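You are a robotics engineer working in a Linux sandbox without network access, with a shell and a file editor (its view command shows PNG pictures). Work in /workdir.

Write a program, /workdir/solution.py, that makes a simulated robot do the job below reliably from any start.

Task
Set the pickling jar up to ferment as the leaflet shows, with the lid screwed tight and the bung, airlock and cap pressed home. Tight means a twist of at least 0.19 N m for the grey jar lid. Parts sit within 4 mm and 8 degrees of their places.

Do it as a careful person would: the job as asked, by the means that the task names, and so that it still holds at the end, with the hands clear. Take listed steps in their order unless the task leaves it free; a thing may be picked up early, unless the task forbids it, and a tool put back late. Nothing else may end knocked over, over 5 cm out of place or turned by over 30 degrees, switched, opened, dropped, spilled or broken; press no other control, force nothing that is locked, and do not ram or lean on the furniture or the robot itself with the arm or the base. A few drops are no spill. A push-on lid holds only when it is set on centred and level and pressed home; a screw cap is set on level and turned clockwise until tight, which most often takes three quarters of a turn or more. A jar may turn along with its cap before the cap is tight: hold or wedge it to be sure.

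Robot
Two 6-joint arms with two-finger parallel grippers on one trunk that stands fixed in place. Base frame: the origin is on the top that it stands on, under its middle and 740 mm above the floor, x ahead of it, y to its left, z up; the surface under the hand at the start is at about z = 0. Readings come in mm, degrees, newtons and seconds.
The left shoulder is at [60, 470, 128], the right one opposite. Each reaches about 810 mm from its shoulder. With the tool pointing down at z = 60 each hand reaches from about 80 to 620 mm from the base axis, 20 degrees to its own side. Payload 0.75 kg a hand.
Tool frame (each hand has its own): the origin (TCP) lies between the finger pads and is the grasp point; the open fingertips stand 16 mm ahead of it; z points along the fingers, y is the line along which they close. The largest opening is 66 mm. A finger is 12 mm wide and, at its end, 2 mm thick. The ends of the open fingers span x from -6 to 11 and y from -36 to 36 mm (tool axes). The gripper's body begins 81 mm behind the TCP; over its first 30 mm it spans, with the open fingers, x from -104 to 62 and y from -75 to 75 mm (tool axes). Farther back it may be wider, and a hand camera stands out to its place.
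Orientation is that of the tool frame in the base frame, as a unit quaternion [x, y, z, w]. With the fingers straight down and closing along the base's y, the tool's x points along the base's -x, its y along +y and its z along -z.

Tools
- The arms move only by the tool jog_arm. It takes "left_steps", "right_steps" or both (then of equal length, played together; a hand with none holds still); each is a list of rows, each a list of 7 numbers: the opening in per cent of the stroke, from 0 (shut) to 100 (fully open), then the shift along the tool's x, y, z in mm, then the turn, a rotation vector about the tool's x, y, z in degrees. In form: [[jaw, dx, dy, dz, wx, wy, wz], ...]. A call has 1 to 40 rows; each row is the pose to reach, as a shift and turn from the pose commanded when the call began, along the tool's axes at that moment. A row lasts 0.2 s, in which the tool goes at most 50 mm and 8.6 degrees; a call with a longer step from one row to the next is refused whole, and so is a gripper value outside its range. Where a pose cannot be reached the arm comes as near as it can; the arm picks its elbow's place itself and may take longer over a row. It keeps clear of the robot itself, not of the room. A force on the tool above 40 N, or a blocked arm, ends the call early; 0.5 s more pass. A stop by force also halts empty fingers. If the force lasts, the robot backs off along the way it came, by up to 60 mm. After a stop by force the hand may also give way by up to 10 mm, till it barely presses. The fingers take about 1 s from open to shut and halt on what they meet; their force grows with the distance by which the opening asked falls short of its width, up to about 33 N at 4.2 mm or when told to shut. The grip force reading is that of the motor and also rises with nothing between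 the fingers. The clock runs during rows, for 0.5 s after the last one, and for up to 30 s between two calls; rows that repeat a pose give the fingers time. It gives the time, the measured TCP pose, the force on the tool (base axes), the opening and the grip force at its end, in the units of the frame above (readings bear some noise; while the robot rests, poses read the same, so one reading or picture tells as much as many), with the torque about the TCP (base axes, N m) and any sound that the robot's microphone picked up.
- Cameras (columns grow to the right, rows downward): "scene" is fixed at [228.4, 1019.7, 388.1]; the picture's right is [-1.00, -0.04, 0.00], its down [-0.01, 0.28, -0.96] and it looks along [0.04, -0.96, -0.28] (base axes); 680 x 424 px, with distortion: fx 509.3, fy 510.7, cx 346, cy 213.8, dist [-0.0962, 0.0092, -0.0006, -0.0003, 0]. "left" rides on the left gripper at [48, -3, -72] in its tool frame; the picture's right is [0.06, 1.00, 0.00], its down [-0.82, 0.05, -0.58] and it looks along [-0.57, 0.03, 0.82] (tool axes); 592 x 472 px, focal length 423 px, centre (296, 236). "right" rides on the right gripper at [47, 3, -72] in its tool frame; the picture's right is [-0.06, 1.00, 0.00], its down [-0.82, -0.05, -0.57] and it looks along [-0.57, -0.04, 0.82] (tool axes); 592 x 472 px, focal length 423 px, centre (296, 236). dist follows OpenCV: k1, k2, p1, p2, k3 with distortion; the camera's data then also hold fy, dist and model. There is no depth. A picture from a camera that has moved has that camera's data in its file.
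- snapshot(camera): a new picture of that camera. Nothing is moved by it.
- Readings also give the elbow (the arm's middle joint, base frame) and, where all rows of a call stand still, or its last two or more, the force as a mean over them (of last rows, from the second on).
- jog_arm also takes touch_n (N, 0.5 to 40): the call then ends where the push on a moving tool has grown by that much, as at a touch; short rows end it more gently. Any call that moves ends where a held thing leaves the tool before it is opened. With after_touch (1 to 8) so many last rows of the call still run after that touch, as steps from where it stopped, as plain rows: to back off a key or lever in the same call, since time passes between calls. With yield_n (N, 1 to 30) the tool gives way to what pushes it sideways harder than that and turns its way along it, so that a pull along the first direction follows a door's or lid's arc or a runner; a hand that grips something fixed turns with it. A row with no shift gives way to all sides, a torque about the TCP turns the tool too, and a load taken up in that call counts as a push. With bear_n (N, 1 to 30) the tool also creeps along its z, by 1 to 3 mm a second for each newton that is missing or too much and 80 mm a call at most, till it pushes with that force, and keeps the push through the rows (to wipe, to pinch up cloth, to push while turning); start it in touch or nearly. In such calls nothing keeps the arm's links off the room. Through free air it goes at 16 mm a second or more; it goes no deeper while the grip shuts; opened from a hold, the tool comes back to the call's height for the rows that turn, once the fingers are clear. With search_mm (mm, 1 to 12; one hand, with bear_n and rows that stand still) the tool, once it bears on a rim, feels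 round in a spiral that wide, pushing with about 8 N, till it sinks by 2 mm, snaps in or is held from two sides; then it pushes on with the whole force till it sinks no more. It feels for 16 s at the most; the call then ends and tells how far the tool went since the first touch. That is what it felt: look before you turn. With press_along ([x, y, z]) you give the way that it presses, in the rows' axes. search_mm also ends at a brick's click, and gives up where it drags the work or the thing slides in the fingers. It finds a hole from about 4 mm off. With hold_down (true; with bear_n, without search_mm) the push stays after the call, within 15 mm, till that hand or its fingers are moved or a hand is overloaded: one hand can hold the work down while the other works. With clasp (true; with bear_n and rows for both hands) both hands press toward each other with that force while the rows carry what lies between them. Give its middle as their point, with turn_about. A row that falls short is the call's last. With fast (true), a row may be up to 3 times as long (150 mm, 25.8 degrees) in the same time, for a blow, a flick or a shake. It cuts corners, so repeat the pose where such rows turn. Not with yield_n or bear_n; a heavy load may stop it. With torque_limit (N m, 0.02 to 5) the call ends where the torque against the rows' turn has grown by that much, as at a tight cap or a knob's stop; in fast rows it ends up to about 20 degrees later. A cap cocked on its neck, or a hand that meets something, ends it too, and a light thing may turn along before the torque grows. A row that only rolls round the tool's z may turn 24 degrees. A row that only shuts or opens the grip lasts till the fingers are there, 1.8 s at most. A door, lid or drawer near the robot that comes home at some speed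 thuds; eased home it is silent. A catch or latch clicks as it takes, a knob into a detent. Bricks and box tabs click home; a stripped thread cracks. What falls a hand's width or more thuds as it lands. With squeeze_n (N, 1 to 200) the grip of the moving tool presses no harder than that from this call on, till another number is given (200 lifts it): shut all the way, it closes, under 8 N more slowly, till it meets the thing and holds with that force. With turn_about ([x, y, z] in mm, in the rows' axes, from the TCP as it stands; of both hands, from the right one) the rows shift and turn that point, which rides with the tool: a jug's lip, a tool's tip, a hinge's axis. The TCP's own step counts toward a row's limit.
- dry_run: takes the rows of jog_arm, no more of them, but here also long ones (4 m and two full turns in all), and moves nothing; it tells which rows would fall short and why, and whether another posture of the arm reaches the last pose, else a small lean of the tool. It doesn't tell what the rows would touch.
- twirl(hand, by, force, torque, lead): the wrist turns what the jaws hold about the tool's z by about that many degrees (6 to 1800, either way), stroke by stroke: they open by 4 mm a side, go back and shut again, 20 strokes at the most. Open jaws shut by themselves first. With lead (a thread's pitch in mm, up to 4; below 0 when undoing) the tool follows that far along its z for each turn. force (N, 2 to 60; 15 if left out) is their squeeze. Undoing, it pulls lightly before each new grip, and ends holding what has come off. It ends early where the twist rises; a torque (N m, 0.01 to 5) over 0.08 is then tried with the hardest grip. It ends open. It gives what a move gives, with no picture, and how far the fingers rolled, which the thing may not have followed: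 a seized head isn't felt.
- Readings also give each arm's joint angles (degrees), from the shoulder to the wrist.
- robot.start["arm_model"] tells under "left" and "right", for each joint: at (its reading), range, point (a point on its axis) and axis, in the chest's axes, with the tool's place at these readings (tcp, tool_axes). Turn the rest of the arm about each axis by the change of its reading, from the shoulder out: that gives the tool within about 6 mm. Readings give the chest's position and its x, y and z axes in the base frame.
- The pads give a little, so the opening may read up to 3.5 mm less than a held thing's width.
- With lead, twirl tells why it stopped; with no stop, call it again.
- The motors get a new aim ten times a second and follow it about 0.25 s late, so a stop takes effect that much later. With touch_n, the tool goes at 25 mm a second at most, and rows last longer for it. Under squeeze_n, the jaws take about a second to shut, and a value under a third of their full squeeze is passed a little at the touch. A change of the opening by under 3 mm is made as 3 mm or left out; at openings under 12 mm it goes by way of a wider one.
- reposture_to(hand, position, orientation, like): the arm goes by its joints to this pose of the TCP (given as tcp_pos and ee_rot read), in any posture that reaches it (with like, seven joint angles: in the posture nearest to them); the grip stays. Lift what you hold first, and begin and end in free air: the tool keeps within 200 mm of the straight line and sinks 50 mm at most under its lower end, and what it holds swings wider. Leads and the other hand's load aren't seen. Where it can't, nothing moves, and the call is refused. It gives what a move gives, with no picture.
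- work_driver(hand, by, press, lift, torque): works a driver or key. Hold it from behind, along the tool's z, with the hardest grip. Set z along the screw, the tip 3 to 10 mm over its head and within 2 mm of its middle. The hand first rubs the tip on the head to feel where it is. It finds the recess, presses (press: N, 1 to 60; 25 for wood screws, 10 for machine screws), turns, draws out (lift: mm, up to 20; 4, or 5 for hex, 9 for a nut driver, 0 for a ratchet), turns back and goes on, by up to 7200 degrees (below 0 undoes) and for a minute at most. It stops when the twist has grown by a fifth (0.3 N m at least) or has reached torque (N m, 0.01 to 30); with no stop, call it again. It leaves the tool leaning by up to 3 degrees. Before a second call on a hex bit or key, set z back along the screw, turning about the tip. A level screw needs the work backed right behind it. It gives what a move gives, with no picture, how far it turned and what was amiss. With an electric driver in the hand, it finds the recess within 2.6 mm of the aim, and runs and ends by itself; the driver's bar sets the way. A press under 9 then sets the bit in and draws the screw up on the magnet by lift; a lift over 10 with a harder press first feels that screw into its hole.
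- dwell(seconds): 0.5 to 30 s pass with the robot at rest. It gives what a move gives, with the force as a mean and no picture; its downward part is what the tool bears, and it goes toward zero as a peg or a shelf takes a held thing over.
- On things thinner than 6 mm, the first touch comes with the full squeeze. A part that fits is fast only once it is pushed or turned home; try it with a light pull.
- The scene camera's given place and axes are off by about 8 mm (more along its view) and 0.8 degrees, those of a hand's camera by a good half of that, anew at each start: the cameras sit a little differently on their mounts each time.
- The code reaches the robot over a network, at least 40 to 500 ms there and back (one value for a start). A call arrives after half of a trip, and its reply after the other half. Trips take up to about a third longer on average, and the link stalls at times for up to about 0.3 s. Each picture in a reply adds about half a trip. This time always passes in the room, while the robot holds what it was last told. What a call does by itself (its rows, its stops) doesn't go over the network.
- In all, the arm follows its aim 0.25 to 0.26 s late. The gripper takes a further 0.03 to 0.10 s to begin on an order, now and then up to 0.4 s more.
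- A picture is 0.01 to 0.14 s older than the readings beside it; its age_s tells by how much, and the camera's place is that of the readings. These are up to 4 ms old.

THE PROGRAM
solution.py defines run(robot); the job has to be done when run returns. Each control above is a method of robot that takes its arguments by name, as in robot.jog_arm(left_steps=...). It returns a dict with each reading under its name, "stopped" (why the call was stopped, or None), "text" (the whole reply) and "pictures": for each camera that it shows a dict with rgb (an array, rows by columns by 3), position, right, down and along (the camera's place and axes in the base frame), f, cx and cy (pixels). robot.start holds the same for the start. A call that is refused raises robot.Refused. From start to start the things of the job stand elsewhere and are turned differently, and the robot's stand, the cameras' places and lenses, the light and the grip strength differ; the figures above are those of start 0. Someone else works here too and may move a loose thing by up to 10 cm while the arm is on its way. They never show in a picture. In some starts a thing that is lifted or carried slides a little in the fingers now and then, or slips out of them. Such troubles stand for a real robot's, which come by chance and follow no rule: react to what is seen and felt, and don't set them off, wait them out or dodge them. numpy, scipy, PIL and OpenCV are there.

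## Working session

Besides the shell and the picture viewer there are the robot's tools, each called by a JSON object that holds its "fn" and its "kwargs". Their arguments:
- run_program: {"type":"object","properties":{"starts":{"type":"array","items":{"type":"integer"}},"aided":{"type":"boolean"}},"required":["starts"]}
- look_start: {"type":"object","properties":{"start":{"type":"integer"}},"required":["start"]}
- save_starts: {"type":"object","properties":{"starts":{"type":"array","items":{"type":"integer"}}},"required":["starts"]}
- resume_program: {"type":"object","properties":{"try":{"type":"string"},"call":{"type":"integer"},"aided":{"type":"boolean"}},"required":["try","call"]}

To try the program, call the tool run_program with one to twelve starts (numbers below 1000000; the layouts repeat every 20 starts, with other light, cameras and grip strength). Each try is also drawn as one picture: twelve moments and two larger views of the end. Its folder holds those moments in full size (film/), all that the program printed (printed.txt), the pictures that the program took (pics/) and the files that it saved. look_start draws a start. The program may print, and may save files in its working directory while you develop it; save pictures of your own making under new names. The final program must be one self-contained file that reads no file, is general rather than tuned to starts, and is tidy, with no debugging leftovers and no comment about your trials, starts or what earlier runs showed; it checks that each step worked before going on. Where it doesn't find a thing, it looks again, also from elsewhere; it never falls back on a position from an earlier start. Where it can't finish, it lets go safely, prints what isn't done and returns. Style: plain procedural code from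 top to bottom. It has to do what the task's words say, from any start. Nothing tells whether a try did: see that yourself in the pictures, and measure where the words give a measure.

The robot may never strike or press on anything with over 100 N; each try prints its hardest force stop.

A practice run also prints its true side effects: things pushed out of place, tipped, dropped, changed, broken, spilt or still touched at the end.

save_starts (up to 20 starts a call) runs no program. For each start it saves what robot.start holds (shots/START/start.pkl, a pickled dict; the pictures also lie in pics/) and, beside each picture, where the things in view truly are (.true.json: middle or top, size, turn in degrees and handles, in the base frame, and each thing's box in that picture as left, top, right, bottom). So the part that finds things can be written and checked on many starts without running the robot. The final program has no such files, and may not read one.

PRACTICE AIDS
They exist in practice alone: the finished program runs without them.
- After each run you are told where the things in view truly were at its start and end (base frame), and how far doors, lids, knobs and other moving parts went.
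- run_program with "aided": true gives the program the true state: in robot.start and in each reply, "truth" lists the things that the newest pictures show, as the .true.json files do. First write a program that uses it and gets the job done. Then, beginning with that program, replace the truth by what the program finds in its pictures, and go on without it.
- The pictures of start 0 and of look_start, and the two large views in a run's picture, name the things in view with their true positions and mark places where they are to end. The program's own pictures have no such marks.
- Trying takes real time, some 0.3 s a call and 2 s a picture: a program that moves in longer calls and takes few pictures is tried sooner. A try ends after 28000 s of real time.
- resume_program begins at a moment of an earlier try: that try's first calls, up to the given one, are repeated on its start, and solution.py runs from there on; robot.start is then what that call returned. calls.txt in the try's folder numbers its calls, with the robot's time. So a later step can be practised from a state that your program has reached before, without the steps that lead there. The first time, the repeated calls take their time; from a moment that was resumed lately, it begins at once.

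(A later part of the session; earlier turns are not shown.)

```bash
cd /workdir; cat src/b_vision.py src/c_world.py
```

```text
# -------------------------------------------------------------------- shapes

# Each kind: its colour, its closed (radius, height) profile, the corners that show
# as rings and the pairs of corners that show as straight walls.
SHAPES = {
    "jar": ("olive", [(0, 86), (57, 86), (57, 19), (59.7, 19), (59.7, 0), (0, 0)], [4], [(3, 4)]),
    "plate": ("pale", [(0, 36), (4.4, 36), (6.4, 33), (6.4, 3.8), (37.6, 3.8), (37.6, 0), (0, 0)],
              [2, 3, 4], [(2, 3)]),
    "weight": ("pale", [(9, 15), (22.9, 15), (23.8, 13.8), (23.8, 0), (7.2, 0), (7.2, 13)], [2, 3, 5], [(2, 3)]),
    "lid": ("grey", [(11, 50), (21.2, 50), (21.9, 49.1), (21.9, 19.8), (47.7, 19.4), (47.7, 0), (44, 0), (44, 16),
                     (10.3, 16), (10.3, 48.8)], [2, 3, 4, 5, 9], [(2, 3), (4, 5)]),
    "collar": ("green", [(24.5, 16), (28, 16), (28.7, 14.8), (28.7, 0), (23, 0), (23, 14.3)], [2, 3, 4, 5], [(2, 3)]),
    "bung": ("orange", [(6.5, 24), (14.2, 24), (14.85, 23.1), (14.85, 12.4), (9.6, 12.4), (9.4, 4), (8.3, 0), (5, 0),
                        (5, 22.4)], [2, 3, 6, 7, 8], [(2, 3), (4, 5)]),
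    "airlock": ("clear", [(0, 74), (18, 74), (18, 18), (4.6, 18), (4.6, 2), (3, 0), (0, 0)], [1, 2, 4],
                [(1, 2), (3, 4)]),
    "float": ("blue", [(0, 34), (10, 34), (10.9, 33), (10.9, 0), (0, 0)], [2, 3], [(2, 3)]),
    "cap": ("red", [(0, 16.3), (20, 16.3), (21.8, 14.4), (21.8, 0), (18.3, 0), (18.3, 13), (0, 13)], [2, 3], [(2, 3)]),
    "block": ("tan", [(0, 30), (34, 30), (34, 0), (0, 0)], [], []),
}
TALL = {kind: max(z for _, z in shape[1]) for kind, shape in SHAPES.items()}
RADIUS = {kind: max(r for r, _ in shape[1]) for kind, shape in SHAPES.items()}
PROFILE = {kind: np.array(shape[1], float) - [0, TALL[kind] / 2] for kind, shape in SHAPES.items()}

# The edges of a finger as its camera sees them: outer root, two corners of the tip, inner root.
FINGER_EDGE = np.array([[20.6, 22.0, -40.0], [7.6, 0.5, 16.4], [-1.8, 0.0, 15.0], [-25.3, 6.3, -50.0]])


def section(kind):
    """The profile as a picture of the inside, five cells to the mm."""
    cells = np.zeros((700, 350), np.uint8)
    cv2.fillPoly(cells, [np.round((PROFILE[kind] + [0, 70]) * 5).astype(np.int32)], 1)
    return cv2.erode(cells, np.ones((3, 3), np.uint8), borderType=cv2.BORDER_REPLICATE) > 0


SECTION = {kind: section(kind) for kind in SHAPES}
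RAY_STEPS = np.r_[1.0, np.arange(2, 40, 1.5), np.arange(40, 240, 4)]


def new_thing(kind, at, axis=UP, level=None):
    """A thing by its middle and axis.  level is how well its height is known."""
    return {"kind": kind, "at": np.array(at, float), "axis": np.array(axis, float), "level": (at[2], level or 0.3)}


def hidden(points, eye, things):
    """Which of the points lie behind any of the things, seen from the eye."""
    rays = points[:, None] + unit(eye - points)[:, None] * RAY_STEPS[:, None]
    covered = np.zeros(len(points), bool)
    for thing in things:
        near = size(np.cross(thing["at"] - eye, unit(points - eye))) < RADIUS[thing["kind"]] + TALL[thing["kind"]] / 2
        offsets = rays[near] - thing["at"]
        z = offsets @ thing["axis"]
        r = np.sqrt(np.maximum(np.sum(offsets ** 2, -1) - z * z, 0))
        rows, columns = np.clip((z + 70) * 5, 0, 699).astype(int), np.minimum(r * 5, 349).astype(int)
        covered[near] |= SECTION[thing["kind"]][rows, columns].any(1)
    return covered


def outline(thing, eye):
    """Points on the thing's rings and walls, from its middle, with their tangents."""
    kind, axis = thing["kind"], thing["axis"]
    profile, view = PROFILE[kind], eye - thing["at"]
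    toward = view - (view @ axis) * axis
    first, second = unit(toward), np.cross(axis, unit(toward))
    scale = FOCAL / size(view)
    points, tangents = [], []
    for r, z in profile[SHAPES[kind][2]]:
        count = int(np.clip(1.5 * r * scale, 16, 90))
        phase = (np.arange(count)[:, None] + 0.5) * 2 * np.pi / count
        spokes = np.cos(phase) * first + np.sin(phase) * second
        points.append(r * spokes + z * axis)
        tangents.append(np.cross(axis, spokes))
    for i, j in SHAPES[kind][3]:
        lean = profile[i, 0] / size(toward)
        count = int(np.clip(abs(profile[i, 1] - profile[j, 1]) * scale * size(toward) / size(view) / 4, 2, 24))
        heights = np.linspace(profile[i, 1], profile[j, 1], 2 * count + 1)[1::2, None]
        for side in (1, -1) if lean < 0.95 else ():
            spoke = lean * first + side * np.sqrt(1 - lean * lean) * second
            points.append(profile[i, 0] * spoke + heights * axis)
            tangents.append(np.tile(side * axis, (count, 1)))
    return np.concatenate(points), np.concatenate(tangents)


# ------------------------------------------------------------------ pictures

def project(camera, points):
    local = (points - camera[0]) @ camera[1]
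    return CENTRE + FOCAL * local[..., :2] / np.maximum(local[..., 2:], 1.0)


def ray(camera, pixel):
    return unit(camera[1] @ np.r_[(pixel - CENTRE) / FOCAL, 1.0])


def sample(image, pixels, outside=0):
    """The image's values at pixels of shape (rows, columns, 2)."""
    grid = np.clip(pixels, -9, 999).astype(np.float32)
    return cv2.remap(image, grid[..., 0], grid[..., 1], cv2.INTER_LINEAR, borderValue=outside)


def finger_pixels(hand, opening, place):
    """The corners of both fingers in the picture of a camera at this place on the tool."""
    corners = np.array([(FINGER_EDGE + [0, opening / 2, 0]) * [1, side, 1] for side in (-1, 1)])
    return project((place, CAMERA_TURN[hand]), corners)


def clear_of_fingers(hand, opening):
    mask = np.zeros((HEIGHT, WIDTH), np.uint8)
    for side, corners in zip((-1, 1), finger_pixels(hand, opening, mount[hand])):
        edge = CENTRE[0] + side * 900
        polygon = np.vstack([corners, [edge, 900], [edge, corners[0, 1] - 15], corners[0] - [0, 15]])
        cv2.fillPoly(mask, [np.round(polygon).astype(np.int32)], 1)
    mask[[0, -1]] = mask[:, [0, -1]] = 1
    return (cv2.dilate(mask, np.ones((9, 9), np.uint8)) == 0).astype(np.float32)


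def colour_maps(image, clear):
    """How much each pixel looks like each colour, judged against the table's wood."""
    logs = np.log(image + 4)
    a, b, light = logs[..., 0] - logs[..., 1], logs[..., 1] - logs[..., 2], logs.mean(2)
    wood = (a > 0.22) & (a < 0.6) & (abs(b - a - 0.07) < 0.15) & (light > 3.6) & (clear > 0)
    base = [np.median(c[wood]) for c in (a, b, light)] if wood.sum() > 8000 else (0.38, 0.45, 4.55)
    a, b, light = a - base[0], b - base[1], light - base[2]
    warm, green = a + b, b - a
    neutral = ramp(-warm, 0.25, 0.45) * ramp(warm, -1.3, -1.0) * ramp(-abs(green), -0.28, -0.18)
    maps = {
        "wood": ramp(-abs(warm + 0.25 * light), -0.35, -0.25) * ramp(-abs(green), -0.14, -0.09),
        "red": ramp(-green, 0.3, 0.55),
        "orange": ramp(warm + 0.4 * light, 0.18, 0.36) * ramp(-abs(green), -0.4, -0.25),
        "green": ramp(green, 0.4, 0.65) * ramp(-a, 0.25, 0.45),
        "blue": ramp(-warm, 0.95, 1.25) * ramp(-b, 0.4, 0.6),
        "olive": ramp(green, 0.08, 0.18) * ramp(-a, 0.08, 0.2),
        "tan": ramp(green, 0.06, 0.12) * ramp(-green, -0.4, -0.3) * ramp(warm, -0.5, -0.35) * ramp(light, -0.5, -0.2),
        "grey": neutral * ramp(-light, -0.5, -0.25),
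        "pale": neutral * ramp(light, -0.3, 0.1),
        "clear": neutral * ramp(light, -0.6, -0.2) * ramp(-warm, 0.4, 0.6),
        "neutral": neutral,
    }
    return {name: (values * clear).astype(np.float32) for name, values in maps.items()}


def new_picture(hand, q, opening, rgb):
    image = cv2.GaussianBlur(rgb.astype(np.float32), (0, 0), 0.7)
    clear = clear_of_fingers(hand, opening)
    redness = cv2.GaussianBlur(150 * np.log((image[..., 0] + 8) / (image[..., 1] + 8)), (0, 0), 0.7)
    return {"hand": hand, "q": q, "image": image, "redness": redness, "clear": clear,
            "colours": colour_maps(image, clear)}


def edge_image(picture, kind):
    """The glass jar has no firm edge but where its green foot meets the wood."""
    return picture["redness" if kind == "jar" else "image"]


def contrast(before, after):
    """How unlike two samples are; samples of one channel count only where they rise."""
    if before.ndim == 2:
        return np.maximum(after - before, 0) / 10
    return size(after - before) / np.sqrt((after + before).mean(-1) / 2 + 8)


def camera_of(picture):
    return camera_pose(picture["hand"], picture["q"])


def find_edges(image, pixels, normals, reach):
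    """The strongest edge near each pixel along its normal: offset and strength (0 to 1)."""
    steps = np.arange(-reach - 1, reach + 1.01, 0.5)
    line = pixels[:, None] + normals[:, None] * steps[:, None]
    tangents = (normals[:, ::-1] * [-1, 1])[:, None]
    values = sum(sample(image, line + k * tangents) for k in (-1, 0, 1)) / 3
    slope = size(values[:, 2:] - values[:, :-2]) if image.ndim == 3 else values[:, 2:] - values[:, :-2]
    peaks = (slope[:, 1:-1] >= slope[:, :-2]) & (slope[:, 1:-1] > slope[:, 2:])
    score = slope[:, 1:-1] * peaks * np.exp(-0.75 * (steps[2:-2] / reach) ** 2)
    rows, best = np.arange(len(pixels)), score.argmax(1) + 1
    before, peak, after = (slope[rows, best + k] for k in (-1, 0, 1))
    offset = steps[best + 1] + np.clip(0.25 * (before - after) / np.minimum(before - 2 * peak + after, -1e-6), -1, 1)
    return offset, ramp(contrast(values[:, :-2], values[:, 2:])[rows, best], 0.2, 1) * (score.max(1) > 0)


def measure_mount(hand, images, opening):
    """Find the camera's place on the tool from the dark fingers in its pictures."""
    image = np.sort([rgb.max(2) for rgb in images], 0)[-2].astype(np.float32)
    image = cv2.GaussianBlur(np.minimum(130 * image / np.median(image[:100]), 130), (0, 0), 1.0)
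    parts = np.array([[0, t] for t in np.linspace(0.72, 0.97, 12)] + [[1, t] for t in np.linspace(0.2, 0.8, 8)]
                     + [[2, t] for t in np.linspace(0.03, 0.6, 16)])
    edge, along = parts[:, 0].astype(int), parts[:, 1:]

    def edge_pixels(shift):
        corners = finger_pixels(hand, opening, CAMERA_PLACE[hand] + shift)
        tangents = unit(corners[:, edge + 1] - corners[:, edge])
        outward = tangents[..., ::-1] * [1, -1] * np.array([1, -1])[:, None, None]
        return (corners[:, edge] * (1 - along) + corners[:, edge + 1] * along).reshape(-1, 2), outward.reshape(-1, 2)

    def step_up(shift):
        pixels, outward = edge_pixels(shift)
        return np.diff(sample(image, pixels[:, None] + outward[:, None] * [[-6], [6]], 60)).sum()

    grid = np.stack(np.meshgrid(*[np.arange(-12, 12.1, 1.5)] * 3), -1).reshape(-1, 3)
    shift = max(grid, key=step_up)
    for reach in (8, 4, 2):
        pixels, outward = edge_pixels(shift)
        offset, strength = find_edges(image, pixels, outward, reach)
        target, weight = pixels + outward * offset[:, None], strength * 4 / reach
        shift, _ = least_squares(
            lambda x: (np.sum((edge_pixels(x)[0] - target) * outward, 1) * weight)[:, None], shift, [5, 5, 5], 3)
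    mount[hand] = CAMERA_PLACE[hand] + shift


def silhouette(thing, camera):
    profile, spokes = PROFILE[thing["kind"]], spokes_about(thing["axis"])
    rings = thing["at"] + profile[:, :1, None] * spokes + profile[:, 1:, None] * thing["axis"]
    rings = np.round(np.clip(project(camera, rings), -3000, 3000)).astype(np.int32)
    following = np.roll(rings, -1, 0)
    mask = np.zeros((HEIGHT, WIDTH), np.uint8)
    for face in np.stack([rings[:, :-1], rings[:, 1:], following[:, 1:], following[:, :-1]], 2).reshape(-1, 4, 2):
        cv2.fillConvexPoly(mask, face, 1)
    return mask


def match_colour(picture, thing, reach, clear=None):
    """Slide the thing's silhouette over its colour: the best score and the pixel of its middle."""
    camera = camera_of(picture)
    clear = picture["clear"] if clear is None else clear
    inside = silhouette(thing, camera)
    middle = project(camera, thing["at"])
    if inside.sum() < 60:
        return 0.0, middle
    grown = cv2.dilate(inside, np.ones((13, 13), np.uint8))
    band = grown - cv2.dilate(inside, np.ones((3, 3), np.uint8))
    x, y, w, h = cv2.boundingRect(grown)
    colour = picture["colours"][SHAPES[thing["kind"]][0]] * clear

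    def total(image, mask):
        window = np.pad(image, reach)[y:y + h + 2 * reach, x:x + w + 2 * reach]
        return cv2.matchTemplate(window, mask[y:y + h, x:x + w].astype(np.float32), cv2.TM_CCORR)

    score = (total(colour, inside) / np.maximum(total(clear, inside), 0.4 * inside.sum())
             - total(colour, band) / np.maximum(total(clear, band), 0.3 * band.sum() + 1))
    _, best, _, place = cv2.minMaxLoc(score)
    return best, middle + place - reach


def visible_outline(picture, camera, thing, others):
    """The outline points that the picture shows: offsets, pixels, normals, and their share of all."""
    offsets, tangents = outline(thing, camera[0])
    facing = ~hidden(thing["at"] + offsets, camera[0], [thing])
    pixels = project(camera, thing["at"] + offsets)
    used = facing & (sample(picture["clear"], pixels[None])[0] > 0.9)
    used[used] = ~hidden(thing["at"] + offsets[used], camera[0], others)
    normals = unit(project(camera, thing["at"] + offsets + 0.1 * tangents) - pixels)[:, ::-1] * [-1, 1]
    return offsets[used], pixels[used], normals[used], used.sum() / max(facing.sum(), 1)


def match_edges(picture, thing, others, reach):
    """The shift, within reach pixels, that lays the thing's outline best on the picture's edges."""
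    _, pixels, normals, _ = visible_outline(picture, camera_of(picture), thing, others)
    if len(pixels) < 12:
        return np.zeros(2)
    steps = np.arange(-reach, reach + 0.1, 1.5)
    shifts = np.stack(np.meshgrid(steps, steps), -1).reshape(-1, 2)
    image, places = edge_image(picture, thing["kind"]), pixels + shifts[:, None]
    steepness = contrast(sample(image, places - 1.5 * normals), sample(image, places + 1.5 * normals))
    score = np.mean(np.minimum(steepness, 4) * sample(picture["clear"], places), 1)
    return shifts[np.argmax(score * (1 - 0.1 * (size(shifts) / reach) ** 2))]


def fit_outline(picture, thing, others, play=(6, 6, 6), lean=0.01, reaches=(5, 3, 2, 1.5)):
    """Move a thing until its outline lies on the picture's edges.

    play is how far it may be off across and along the view, lean how far its axis may be.
    The result tells the share of the outline in view, and the share of that on an edge.
    """
    camera = camera_of(picture)
    view = unit(thing["at"] - camera[0])
    shifts, leans = np.vstack([across(view), view]), across(thing["axis"])
    x = np.zeros(5)
    for reach in reaches:
        turn = rotation(x[3:] @ leans)
        fit = dict(thing, at=thing["at"] + x[:3] @ shifts, axis=turn @ thing["axis"])
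        offsets, pixels, normals, shown = visible_outline(picture, camera, fit, others)
        if len(pixels) < 12:
            return dict(thing, shown=0.0, support=0.0)
        offset, strength = find_edges(edge_image(picture, thing["kind"]), pixels, normals, reach)
        target, upright = pixels + normals * offset[:, None], offsets @ turn

        def misses(y):
            points = thing["at"] + y[:3] @ shifts + upright @ rotation(y[3:] @ leans).T
            return np.sum((project(camera, points) - target) * normals, 1)

        weight = np.sqrt(strength) * 5 / reach
        x, covariance = least_squares(lambda y: (misses(y) * weight)[:, None], x, [*play, lean, lean], 3)
    near = abs(misses(x)) < 0.7 + FOCAL * 0.15 / size(thing["at"] - camera[0])
    return dict(thing, at=thing["at"] + x[:3] @ shifts, axis=rotation(x[3:] @ leans) @ thing["axis"], shown=shown,
                covariance=6 * shifts.T @ covariance[:3, :3] @ shifts, support=np.mean(near * ramp(strength, 0, 0.4)))


# ----------------------------------------------------------------- the table

things = {}     # name -> thing, for all that stands still
sightings = []  # where the cameras saw things
leaflet = {}    # middle of the leaflet's foot line, and the way in which it leans

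LEAFLET_HALF, LEAFLET_DEPTH, LEAFLET_TOP, LEAFLET_SLOPE = 210, 193, 265, 1.75
POLE_FOOT = np.zeros(2)

# The tilts at which each kind can come to rest; it is laid out at the first.
RESTING = {kind: (0,) for kind in SHAPES}
RESTING.update(weight=(0, 90), collar=(0, 90), bung=(0, 63, 90, 180), airlock=(90, 180), float=(0, 90, 180),
               cap=(0, 90, 180))


def on_table(point):
    bases = min(size(point[:2] - SHOULDER[h][:2]) for h in HANDS)
    return -60 < point[0] < 760 and abs(point[1]) < 620 and bases > 90 and size(point[:2] - POLE_FOOT) > 55


def resting_pose(kind, tilt, yaw):
    """The axis of a part that rests on the table, and the height of its middle."""
    axis = spin(2, yaw) @ spin(1, tilt)[:, 2]
    return axis, np.max(PROFILE[kind] @ [size(axis[:2]), -axis[2]])


def lying(thing):
    return abs(thing["axis"][2]) < 0.5


def resting_poses(kind, tilts, step=15):
    return [resting_pose(kind, tilt, yaw) for tilt in tilts for yaw in range(0, 360, step if tilt % 180 else 360)]


def drop_to(camera, pixel, height):
    way = ray(camera, pixel)
    return camera[0] + way * (height - camera[0][2]) / min(way[2], -0.05)


def examine(picture, thing, reach, others=(), **freedom):
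    """Look for a thing within reach pixels of where it is thought to be."""
    camera = camera_of(picture)
    for window in (reach, 5) if reach > 12 else (reach,):
        score, pixel = match_colour(picture, thing, window, unobstructed(picture, thing, others))
        thing = dict(thing, at=drop_to(camera, pixel, thing["at"][2]))
    if score < 0.3 or thing["kind"] == "block":
        return dict(thing, score=score, shown=0.0, support=0.0, range=1.0)
    distance = size(thing["at"] - camera[0])
    slide = match_edges(picture, thing, others, 7 + 0.12 * FOCAL * RADIUS[thing["kind"]] / distance)
    thing = dict(thing, at=drop_to(camera, pixel + slide, thing["at"][2]))
    freedom = {"play": (5, 5, 0.04 * distance), "lean": 5 if lying(thing) else 0.01, **freedom}
    return dict(fit_outline(picture, thing, others, **freedom), score=score, range=distance)


def convincing(fit):
    if fit["kind"] == "block":
        return fit["score"] > 0.55
    return fit["score"] > 0.45 and fit["shown"] > 0.45 and fit["support"] > 0.65


def likely_poses(picture, kind, pixel, tilts, reach):
    """The ways of resting, near a pixel, that suit its colours best: a few for each tilt."""
    likely = []
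    for tilt in tilts:
        guesses = [new_thing(kind, drop_to(camera_of(picture), pixel, z), axis) for axis, z in resting_poses(kind, [tilt])]
        if len(guesses) > 1:
            order = np.argsort([-match_colour(picture, guess, reach)[0] for guess in guesses])
            guesses = [guesses[k] for k in (*order[:3], order[0] - len(order) // 2)]
        likely += guesses
    return likely


def search(picture, kind, fallen=False):
    """All things of one kind that the picture shows on the table."""
    camera = camera_of(picture)
    blobs = (cv2.GaussianBlur(picture["colours"][SHAPES[kind][0]], (0, 0), 1.5) > 0.5).astype(np.uint8)
    count, labels, stats, _ = cv2.connectedComponentsWithStats(blobs)
    found = []
    for label in 1 + np.argsort(-stats[1:, 4])[:10]:
        if stats[label, 4] < 60:
            break
        hull = cv2.convexHull(cv2.findNonZero((labels == label).astype(np.uint8)))
        moments = cv2.moments(hull)
        pixel = np.array([moments["m10"], moments["m01"]]) / max(moments["m00"], 1)
        at = drop_to(camera, pixel, TALL[kind] / 2)
        radius = FOCAL * RADIUS[kind] / size(at - camera[0])
        area = np.pi * radius ** 2 * max(1, TALL[kind] / RADIUS[kind] / 2)
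        if not on_table(at) or not 0.25 < moments["m00"] / area < 4 or behind_leaflet(at, camera[0]):
            continue
        guesses = likely_poses(picture, kind, pixel, RESTING[kind] if fallen else RESTING[kind][:1], 6)
        fit = max((examine(picture, guess, int(0.7 * radius) + 6) for guess in guesses), key=merit)
        if convincing(fit) and all(size(fit["at"] - known["at"]) > 25 for known in found):
            found.append(fit)
    return found


def merit(fit):
    return fit["score"] * (0.2 + fit["support"]) * (0.5 + fit["shown"])


def record(picture, fit, thing):
    """Keep a fitted outline as a sighting of the thing."""
    eye, frame = camera_of(picture)
    seen = (fit["at"] - eye) @ frame
    lateral = 0.25 + 0.001 * size(seen)
    covariance = frame.T @ fit["covariance"] @ frame + lateral ** 2 * np.eye(3) + 0.015 ** 2 * np.outer(seen, seen)
    sightings.append({"hand": picture["hand"], "q": picture["q"], "thing": thing, "seen": seen,
                      "weight": np.linalg.cholesky(np.linalg.inv(covariance)).T})


def adjust(rounds=2):
    """Fit both arms' errors and the places of the things to all sightings."""
    marks = list({id(s["thing"]): s["thing"] for s in sightings}.values())
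    index = {id(mark): i for i, mark in enumerate(marks)}
    start = np.array([[*mark["at"][:2], mark["level"][0]] for mark in marks])
    groups = []
    for k, hand in enumerate(HANDS):
        own = [s for s in sightings if s["hand"] == hand]
        if own:
            groups.append((k, hand, [index[id(s["thing"])] for s in own],
                           *(np.array([s[key] for s in own]) for key in ("q", "seen", "weight"))))
    count, cameras = len(ERROR_SPREAD), {}

    def residuals(x):
        places, rows = start + x[2 * count:].reshape(-1, 3), []
        for k, hand, which, q, seen, weight in groups:
            error = x[k * count:(k + 1) * count]
            key = (hand, error.tobytes())
            if key not in cameras:
                cameras[key] = camera_pose(hand, q, error)
            eye, frame = cameras[key]
            rows.append(np.einsum("nij,nj->ni", weight, np.einsum("ni,nij->nj", places[which] - eye, frame) - seen))
        return np.concatenate(rows)

    if marks:
        x = np.r_[errors["left"], errors["right"], (np.array([mark["at"] for mark in marks]) - start).ravel()]
        spread = np.r_[ERROR_SPREAD, ERROR_SPREAD, np.ravel([[50, 50, mark["level"][1]] for mark in marks])]
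        x, _ = least_squares(residuals, x, spread, rounds)
        errors.update(left=x[:count], right=x[count:2 * count])
        for mark, place in zip(marks, start + x[2 * count:].reshape(-1, 3)):
            mark["at"] = place
        return residuals(x)


def leaflet_coordinates(points):
    """Distance behind the leaflet's foot line, distance along it, and height."""
    return (points - leaflet["foot"]) @ spin(2, leaflet["yaw"])


def leaflet_gap(points):
    if not leaflet:
        return np.full(points.shape[:-1], 999.0)
    back, along, height = np.moveaxis(leaflet_coordinates(points), -1, 0)
    face = (height - LEAFLET_SLOPE * back) / np.hypot(1, LEAFLET_SLOPE)
    return np.max([face, abs(along) - LEAFLET_HALF, height - LEAFLET_TOP, back - LEAFLET_DEPTH], 0)


def behind_leaflet(point, eye):
    return leaflet_gap(np.linspace(point, eye, 30)).min() < -5


def find_leaflet(pictures):
    """Place the leaning board so that it covers paper and is bordered by wood."""
    back, along = (g.ravel() for g in np.meshgrid([5, 15, 40, 80], np.linspace(-198, 198, 12)))
    paper = np.c_[back, along, back * LEAFLET_SLOPE]
    front = [[-10, y, 0] for y in np.linspace(-200, 200, 24)]
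    border = np.array(front + [[x, y, 0] for x in np.linspace(0, 60, 8) for y in (-225, 225)])

    def scores(poses):
        frames, feet = spin(2, poses[:, 2]), np.c_[poses[:, :2], 0 * poses[:, 0]]
        shares = []
        for points in (paper, border):
            places = feet[:, None] + points @ np.swapaxes(frames, 1, 2)
            views = [(picture["colours"], project(camera_of(picture), places)) for picture in pictures]
            wood, white = (sum(sample(maps[name], pixels) for maps, pixels in views) for name in ("wood", "neutral"))
            shares.append([np.mean(count / (wood + white + 0.3), 1) for count in (wood, white)])
        return shares[0][1] - 5 * shares[0][0] + shares[1][0] - 3 * shares[1][1]

    best = np.array([530.0, 0.0, 0.0])
    for steps in ([np.arange(-150, 120, 15), np.arange(-560, 561, 35), np.arange(-21, 22, 6)],
                  [np.arange(-16, 17, 4), np.arange(-40, 41, 8), np.arange(-6, 7, 1.5)]):
        poses = best + np.stack(np.meshgrid(*steps), -1).reshape(-1, 3)
        best = poses[scores(poses).argmax()]
    leaflet.update(foot=np.r_[best[:2], 0.0], yaw=best[2])


NAMES = {"jar": ["jar"], "plate": ["plate"], "weight": ["first weight", "second weight"], "lid": ["lid"],
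         "collar": ["collar"], "bung": ["bung"], "airlock": ["airlock"], "float": ["float"], "cap": ["cap"],
         "block": ["block"]}
KIND = {name: kind for kind, names in NAMES.items() for name in names}


def settle_on_table(fit):
    """The thing that a fitted outline stands for, resting on the table."""
    kind = fit["kind"]
    tilt = min(RESTING[kind], key=lambda tilt: abs(tilt - angle_between(UP, fit["axis"])))
    axis, height = resting_pose(kind, tilt, bearing(fit["axis"]))
    return new_thing(kind, [*fit["at"][:2], height], axis)


def map_table(pictures):
    """Find the parts in the first pictures, and with them the arms' errors."""
    for gather in (60, 25):
        found = [(picture, fit) for picture in pictures for kind in NAMES for fit in search(picture, kind)]
        found.sort(key=lambda pair: -merit(pair[1]))
        things.clear()
        sightings.clear()
        for kind, names in NAMES.items():
            own = [pair for pair in found if pair[1]["kind"] == kind]
            for name in names:
                groups = [[b for b in own if size(a[1]["at"][:2] - b[1]["at"][:2]) < gather] for a in own]
                if groups:
                    group = max(groups, key=lambda g: sum(merit(fit) ** 2 for _, fit in g))
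                    own = [pair for pair in own if all(pair is not member for member in group)]
                    things[name] = settle_on_table(max((fit for _, fit in group), key=lambda f: merit(f) / f["range"]))
                    for picture, fit in group if kind != "block" else ():
                        record(picture, fit, things[name])
        adjust(10)
        find_leaflet(pictures)
```

```bash
cd /workdir; cat src/d_clearance.py src/f_looking.py
```

```text
# ----------------------------------------------------------------- clearance

# What a kind takes up, as tubes: inner radius, outer radius, bottom, top.
BULK = {kind: [(-99, RADIUS[kind], 0, TALL[kind])] for kind in SHAPES}
BULK.update(jar=[(-99, 60, 0, 88), (40, 57, 88, 102), (40, 44, 102, 126)], block=[(-99, 39, 0, 32)],
            plate=[(-99, 38, 0, 4), (-99, 6.5, 0, 36)], lid=[(-99, 48, 0, 20), (-99, 22, 0, 50)],
            airlock=[(16.5, 18, 18, 74), (-99, 5, 0, 62)])

# The hand as balls (x, y, z, radius), with a margin; fingers are given by one of them, shut.
FINGER_BALLS = np.array([(x * side, y, z, r) for side in (-1, 1) for x, y, z, r in [
    (4, 1, 15, 1), (6, 3, 6, 3), (8, 5, -6, 5), (11, 8, -20, 7), (15, 11, -38, 11), (15, 13, -60, 15)]], float)
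BODY_BALLS = np.array([(0, y, -92, 26) for y in (-62, -30, 0, 30, 62)] + [
    (50, 0, -77, 20), (28, 0, -86, 16), (-80, 0, -120, 44), (-40, 0, -125, 30), (0, 0, -130, 40), (0, 0, -170, 40),
    (0, 0, -205, 42)], float)
POLE = np.linspace([-10, 0, 80], [-200, 0, 560], 14)
JOINT_LOW, JOINT_HIGH = np.array([-170, -95, 14, -165, 12, -170]), np.array([170, 66, 170, 165, 122, 170])
LONGEST_SPAN = 598

held = {}       # hand -> the thing that it holds, in its tool frame


def in_world(hand, q, part):
    place, frame = tool_pose(hand, q)
    return dict(part, at=place + frame @ part["at"], axis=frame @ part["axis"])


def in_tool(hand, q, thing):
    place, frame = tool_pose(hand, q)
    return dict(thing, at=(thing["at"] - place) @ frame, axis=thing["axis"] @ frame)


def part_balls(part):
    """Balls that cover a held part."""
    r, half = RADIUS[part["kind"]], TALL[part["kind"]] / 2
    ring = (r - 5) * spokes_about(part["axis"], 10)
    return np.array([[*(part["at"] + spoke + z * part["axis"]), 7] for z in (5 - half, half - 5) for spoke in ring])


def arm_balls(hand, q, opening, part=None):
    """Centres and radii of the balls that stand for hand, load and arm at the joint angles q."""
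    fingers = [(FINGER_BALLS + [0, opening / 2, 0, 0]) * [1, side, 1, 1] for side in (-1, 1)]
    local = np.vstack(fingers + [BODY_BALLS] + ([part_balls(part)] if part else []))
    points, frames = chain(hand, true_joints(q, errors[hand]))
    centres = points[-1][..., None, :] + local[:, :3] @ np.swapaxes(frames[-1], -1, -2)
    links = [points[i] + (points[j] - points[i]) * t for i, j in ((1, 2), (2, 4)) for t in np.arange(0.3, 1.01, 0.14)]
    centres = np.concatenate([centres, np.stack(links, -2)], -2) + errors[hand][9:12]
    return centres, np.r_[local[:, 3], [38] * len(links)]


def tube_gap(points, base, axis, tubes):
    offsets = points - base
    z = offsets @ axis
    r = np.sqrt(np.maximum(np.sum(offsets ** 2, -1) - z * z, 0))
    gaps = []
    for inner, outer, bottom, top in tubes:
        side, end = np.maximum(inner - r, r - outer), np.maximum(bottom - z, z - top)
        gaps.append(np.hypot(np.maximum(side, 0), np.maximum(end, 0)) + np.minimum(np.maximum(side, end), 0))
    return np.min(gaps, 0)


def thing_gap(points, thing):
    return tube_gap(points, thing["at"] - thing["axis"] * TALL[thing["kind"]] / 2, thing["axis"], BULK[thing["kind"]])


def room_gap(points, skip=()):
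    """How far the points are from the furniture, the robot's feet and the things."""
    gaps = [leaflet_gap(points), 735 - points[..., 0], tube_gap(points, np.zeros(3), UP, [(-99, 55, 0, 110)]),
            size(points[..., None, :] - POLE).min(-1) - 28]
    gaps += [tube_gap(points, SHOULDER[h] * [1, 1, 0], UP, [(-99, 108, 0, 22), (-99, 70, 0, 100)]) for h in HANDS]
    gaps += [thing_gap(points, thing) for name, thing in things.items() if name not in skip]
    return np.min(gaps, 0)


def clearance(hand, q, opening, part=None, skip=(), other=None):
    """The least gap between the arm and its surroundings; other is the other arm's joint angles."""
    centres, radii = arm_balls(hand, q, opening, part)
    gap = np.minimum(room_gap(centres, skip), centres[..., 2] + 20 * (radii < 6)) - radii
    if other is not None:
        theirs, their_radii = arm_balls(OTHER[hand], other, 66)
        theirs, their_radii = theirs[their_radii > 6], their_radii[their_radii > 6]
        gap = np.minimum(gap, (size(centres[..., None, :] - theirs) - their_radii).min(-1) - radii - 15)
    return gap.min(-1)


def strain(hand, q):
    """How awkward a posture is: 0 when easy, infinite when out of range."""
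    span = size(chain(hand, q)[0][4] - SHOULDER[hand])
    cost = 2 * ramp(span, 560, LONGEST_SPAN) ** 2 + (q[..., 3] / 60) ** 2 + 2 * ramp(-q[..., 4], -40, -12)
    cost = cost + ramp(q[..., 4], 110, 122) + ramp(abs(q[..., 5]), 140, 170)
    return np.where((span < LONGEST_SPAN) & np.all((q > JOINT_LOW) & (q < JOINT_HIGH), -1), cost, np.inf)


# ------------------------------------------------------------------- looking

# Views that cover the table, for the left hand: x, y, yaw, tilt.  The right hand mirrors them.
SURVEY = [(320, 200, -175, -15), (265, 185, -110, 0), (365, 175, -65, 5), (235, 335, -5, -10), (200, 270, 20, -5),
          (305, 170, 110, -15)]
SECOND_SURVEY = [(250, 330, 150, -10), (340, 330, -20, -15), (330, 160, -10, 12), (340, 150, -120, 5),
                 (190, 190, -60, -12), (230, 170, -150, -15)]
YAWS = np.arange(-180, 180, 15.0)

# The parts that are open at their base, with a radius that takes in the hole and some of its rim.
OPEN_END = {"float": 7.6, "cap": 19.2}
STEM = 18       # the length of the airlock's stem

fitted = []     # names of the parts that are on the jar, from the bottom up


def survey_posture(hand, view):
    x, y, yaw, tilt = view
    return joints_for(hand, np.array([x, y * SIDE[hand], 290.0]), tool_frame(yaw * SIDE[hand], tilt))


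def rest_posture(hand):
    """Out of the other arm's way, with the jar in view."""
    place = np.array([290.0, 430.0 * SIDE[hand], 300.0])
    way = (things["jar"]["at"] if "jar" in things else np.array([300.0, 0.0, 0.0])) - place
    tilt = np.clip(angle_between(way - 130 * UP, -UP) - 28, 0, 25)
    return joints_for(hand, place, tool_frame(bearing(way), tilt))


def make_room(hand):
    """Take the other arm out of this one's way."""
    travel(OTHER[hand], rest_posture(OTHER[hand]))


def best_view(hands, point, distance, yaw, tilt=0):
    """The hand and the posture that show a point, as nearly from this yaw and tilt as is easy."""
    tilts, yaws = np.meshgrid(np.arange(-20, 61, 10.0), YAWS)
    frames, views = tool_frame(yaws.ravel(), tilts.ravel()), []
    for hand in hands:
        eye = mount[hand] + distance * CAMERA_TURN[hand] @ unit(np.array([0, -0.15, 1]))
        q = joints_for(hand, point - frames @ eye, frames)
        cost = strain(hand, q) + (angle_between(heading(yaws), heading(yaw)) / 40).ravel() ** 2
        cost += ((tilts.ravel() - tilt) / 30) ** 2 + np.where(clearance(hand, q, FULL_OPENING) > 18, 0, np.inf)
        views.append((cost.min(), hand, q[cost.argmin()]))
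    cost, hand, q = min(views, key=lambda view: view[0])
    if not np.isfinite(cost):
        raise Trouble("no hand can look there")
    return hand, q


def snapshot(hand):
    return call("snapshot", camera=hand)["pictures"][hand]["rgb"]


def in_view(picture, thing):
    camera = camera_of(picture)
    depth = ((thing["at"] - camera[0]) @ camera[1])[2]
    reach = FOCAL * RADIUS[thing["kind"]] / max(depth, 1)
    return 40 < depth < 900 and np.all(abs(project(camera, thing["at"]) - CENTRE) < CENTRE + 0.5 * reach)


def unobstructed(picture, thing, others):
    """The picture with everything masked that stands in front of the thing."""
    camera, clear = camera_of(picture), picture["clear"].copy()
    way = thing["at"] - camera[0]
    for other in others:
        offset = other["at"] - camera[0]
        if 0 < offset @ unit(way) < size(way) and size(np.cross(offset, unit(way))) < 130:
            clear *= 1 - cv2.dilate(silhouette(other, camera), np.ones((5, 5), np.uint8))
    return clear


def measure_grip(picture):
    """Measure how the held part lies in the hand, where it may have slid or swung."""
    hand, q = picture["hand"], picture["q"]
    part, frame = in_world(hand, q, held[hand]), tool_pose(hand, q)[1]
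    fit = fit_outline(picture, part, (), play=(1.5, 1.5, 1), lean=2)
    for sink, lean in ((0, 0), (4, 0), (8, 0), (-4, 0), (0, 10), (0, -10), (4, 20), (4, -20)):
        if fit["support"] < 0.7:
            guess = dict(part, at=part["at"] - sink * UP, axis=rotation(lean * frame[:, 1]) @ part["axis"])
            tried = fit_outline(picture, guess, (), play=(3, 3, 3), lean=4, reaches=(12, 8, 5, 3, 2, 1.5))
            fit = tried if tried["support"] > fit["support"] + 0.05 else fit
    if fit["support"] > 0.6:
        # The camera judges distance badly, most of all of the squeezed bung, and parts mostly slide downward.
        part = in_tool(hand, q, fit)
        moved = part["at"] + part["lever"] * part["axis"] - part["pinch"]
        doubt = unit(part["pinch"] - mount[hand]) * (2.5 if part["kind"] == "bung" else 1.0)
        likely = np.eye(3) + 9 * np.outer(frame[2], frame[2])
        accepted = likely @ np.linalg.solve(likely + np.outer(doubt, doubt), moved)
        held[hand] = dict(part, at=part["at"] + accepted - moved)
    return fit  #DEV


def in_front(thing):
    """All that may hide a thing; the airlock does not hide the float inside it."""
    see_through = ("block", "airlock") if thing["kind"] == "float" else ("block",)
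    carried = [in_world(hand, joints(hand), part) for hand, part in held.items()]
    return [other for other in things.values() if other is not thing and other["kind"] not in see_through] + carried


def in_place(picture, fit, thing):
    """Whether an outline lies in the direction in which the map has the thing."""
    view = thing["at"] - camera_of(picture)[0]
    return size(np.cross(fit["at"] - thing["at"], unit(view))) < 7 + 0.015 * size(view)


def take_look(hand):
    """Take a picture and bring all that it shows up to date; it lists the things that were seen."""
    picture = new_picture(hand, joints(hand), opening(hand), snapshot(hand))
    picture["seen"] = {}
    if hand in held:
        measure_grip(picture)
    for name, thing in things.items():
        if name == "block" or not in_view(picture, thing):
            continue
        if name not in fitted:
            fit = examine(picture, thing, 12, in_front(thing))
        elif size(thing["at"] - camera_of(picture)[0]) < 330:
            fit = dict(fit_outline(picture, thing, in_front(thing), play=(2, 2, 4)), score=0.6)
            if name == fitted[-1] and fit["support"] < 0.6:
                wide = fit_outline(picture, thing, in_front(thing), play=(4, 4, 4), reaches=(14, 9, 5, 3, 2, 1.5))
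                fit = dict(wide, score=0.6) if wide["support"] > 0.7 else fit
        else:
            continue
        picture.setdefault("fits", {})[name] = fit  #DEV
        plain = fit["shown"] > 0.25 and fit["support"] > 0.55 and fit["score"] + fit["support"] > 1.1
        if plain and in_place(picture, fit, thing):
            picture["seen"][name] = fit
            record(picture, fit, thing)
    adjust()
    return picture


def spot_part(picture, name):
    """Put a part on the map if the picture shows it on the table."""
    kind = KIND[name]
    for fit in search(picture, kind, fallen=True):
        twins = [things[twin] for twin in NAMES[kind] if twin in things and twin != name]
        if all(size(fit["at"] - twin["at"]) > 30 for twin in twins):
            things[name] = settle_on_table(fit)
            record(picture, fit, things[name])
            adjust()
            return True
    return False


def centre_on_jar():
    for name in fitted:
        things[name] = dict(things[name], at=np.r_[things["jar"]["at"][:2], things[name]["at"][2]])


def jar_elsewhere(picture):
    if "jar" not in things or "jar" in picture["seen"]:
        return False
    return any(not in_place(picture, fit, things["jar"]) for fit in search(picture, "jar"))


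def look(hand, expected=()):
    """Look, and once more when the arm has come to rest if the picture is not as expected."""
    picture = take_look(hand)
    if expected and not set(expected) & set(picture["seen"]) or jar_elsewhere(picture):
        link["reply"] = call("dwell", seconds=0.7)
        picture = take_look(hand)
        if jar_elsewhere(picture):
            spot_part(picture, "jar")
            centre_on_jar()
            raise Trouble("the jar has been moved")
    return picture


def look_from(hand, q, expected=()):
    make_room(hand)
    jaw[hand] = FULL_OPENING
    travel(hand, q)
    return look(hand, expected)


def survey():
    """Look over the table with both hands, and find the parts."""
    shots = [(hand, joints(hand), link["reply"]["pictures"][hand]["rgb"]) for hand in HANDS]
    for hand in HANDS:
        take_aim(hand)
    for views in (SURVEY, SECOND_SURVEY):
        for view in views:
            follow({hand: [survey_posture(hand, view)] for hand in HANDS})
            shots += [(hand, joints(hand), snapshot(hand)) for hand in HANDS]
        for hand in HANDS:
            measure_mount(hand, [rgb for own, _, rgb in shots if own == hand], opening(hand))
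        map_table([new_picture(hand, q, opening(hand), rgb) for hand, q, rgb in shots])
        if all(name in things for names in NAMES.values() for name in names if name != "block"):
            break
    follow({hand: [rest_posture(hand)] for hand in HANDS})


def outward(point):
    """The yaw in which the nearer arm reaches out to a point."""
    return bearing(point - SHOULDER["left" if point[1] > 0 else "right"])


def find_again(name, near):
    """Search for a part: around a point first, then all over the table.  Tells whether it was found."""
    near = near * [1, 1, 0]
    views = [best_view(HANDS, near, 400, outward(near) + turn, -10) for turn in (0, 100, -100)]
    views += [(hand, survey_posture(hand, view)) for hand in HANDS for view in SURVEY + SECOND_SURVEY]
    for hand, q in views:
        try:
            if spot_part(look_from(hand, q), name):
                note('found', name, things[name]['at'], things[name]['axis'])  #DEV
                return True
        except Trouble as trouble:
            print(f"{name}: a view is left out, as {trouble}")
    return False


def look_closely(name, yaw, tilt):
    return look_from(*best_view(HANDS, things[name]["at"], 180, yaw, tilt), [name])


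def outward_first(yaws, point):
    return sorted(yaws, key=lambda yaw: -heading(yaw) @ heading(outward(point)))


def study_pose(name):
    """Settle how a part rests, from a view that shows both its ends."""
    thing, kind = things[name], KIND[name]
    if lying(thing):
        picture = look_closely(name, outward_first(bearing(thing["axis"]) + np.array([-90, 90]), thing["at"])[0], -20)
    else:
        picture = look_closely(name, outward(thing["at"]), 15)
    guesses = likely_poses(picture, kind, project(camera_of(picture), thing["at"]), RESTING[kind], 45)
    fits = [examine(picture, guess, 45, in_front(thing), reaches=(12, 8, 5, 3, 2, 1.5)) for guess in guesses]
    fits.append(examine(picture, thing, 12, in_front(thing)))
    note('   poses', [(np.round(f['axis'], 1).tolist(), round(f['score'], 2), round(float(f['support']), 2)) for f in fits])  #DEV
    fit = max(fits, key=merit)
    if not convincing(fit):
        raise Trouble(f"the {name} is not where it was")
    if kind == "airlock" and lying(fit):
        fit = find_stem(picture, fit)
    things[name] = settle_on_table(fit)
    record(picture, fit, things[name])
    if kind in OPEN_END:
        find_open_end(name)


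def find_stem(picture, fit):
    """Tell the ends of the lying airlock apart: its stem sticks out of the cup at one of them."""
    cup = fit["at"] + STEM / 2 * fit["axis"]
    stems = cup + np.multiply.outer(np.outer([-1, 1], np.linspace(32, 42, 8)), fit["axis"])
    behind, ahead = sample(picture["colours"]["neutral"], project(camera_of(picture), stems)).mean(1)
    note('   stem', behind, ahead)  #DEV
    return dict(fit, at=2 * cup - fit["at"], axis=-fit["axis"]) if ahead > behind + 0.2 else fit


def find_open_end(name):
    """Tell the ends of the float or the cap apart: the closed one is evenly bright."""
    thing = things[name]
    for yaw in outward_first(bearing(thing["axis"]) + np.array([0, 180]), thing["at"]):
        picture = look_closely(name, yaw, 20)
        fit, camera = picture["seen"].get(name), camera_of(picture)
        facing = unit(camera[0] - fit["at"]) @ fit["axis"] if fit else 0
        if abs(facing) > 0.4:
            end = fit["at"] + np.sign(facing) * fit["axis"] * TALL[name] / 2
            face = end + np.multiply.outer(np.linspace(2, OPEN_END[name], 8), spokes_about(fit["axis"]))
            dark, bright = np.percentile(sample(picture["image"], project(camera, face)).sum(-1) + 10, [10, 90])
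            note('   open end', facing, dark / bright)  #DEV
            thing["axis"] = thing["axis"] * np.sign(facing) * (1 if dark > 0.66 * bright else -1)
            return
    raise Trouble(f"no end of the {name} can be seen")
```

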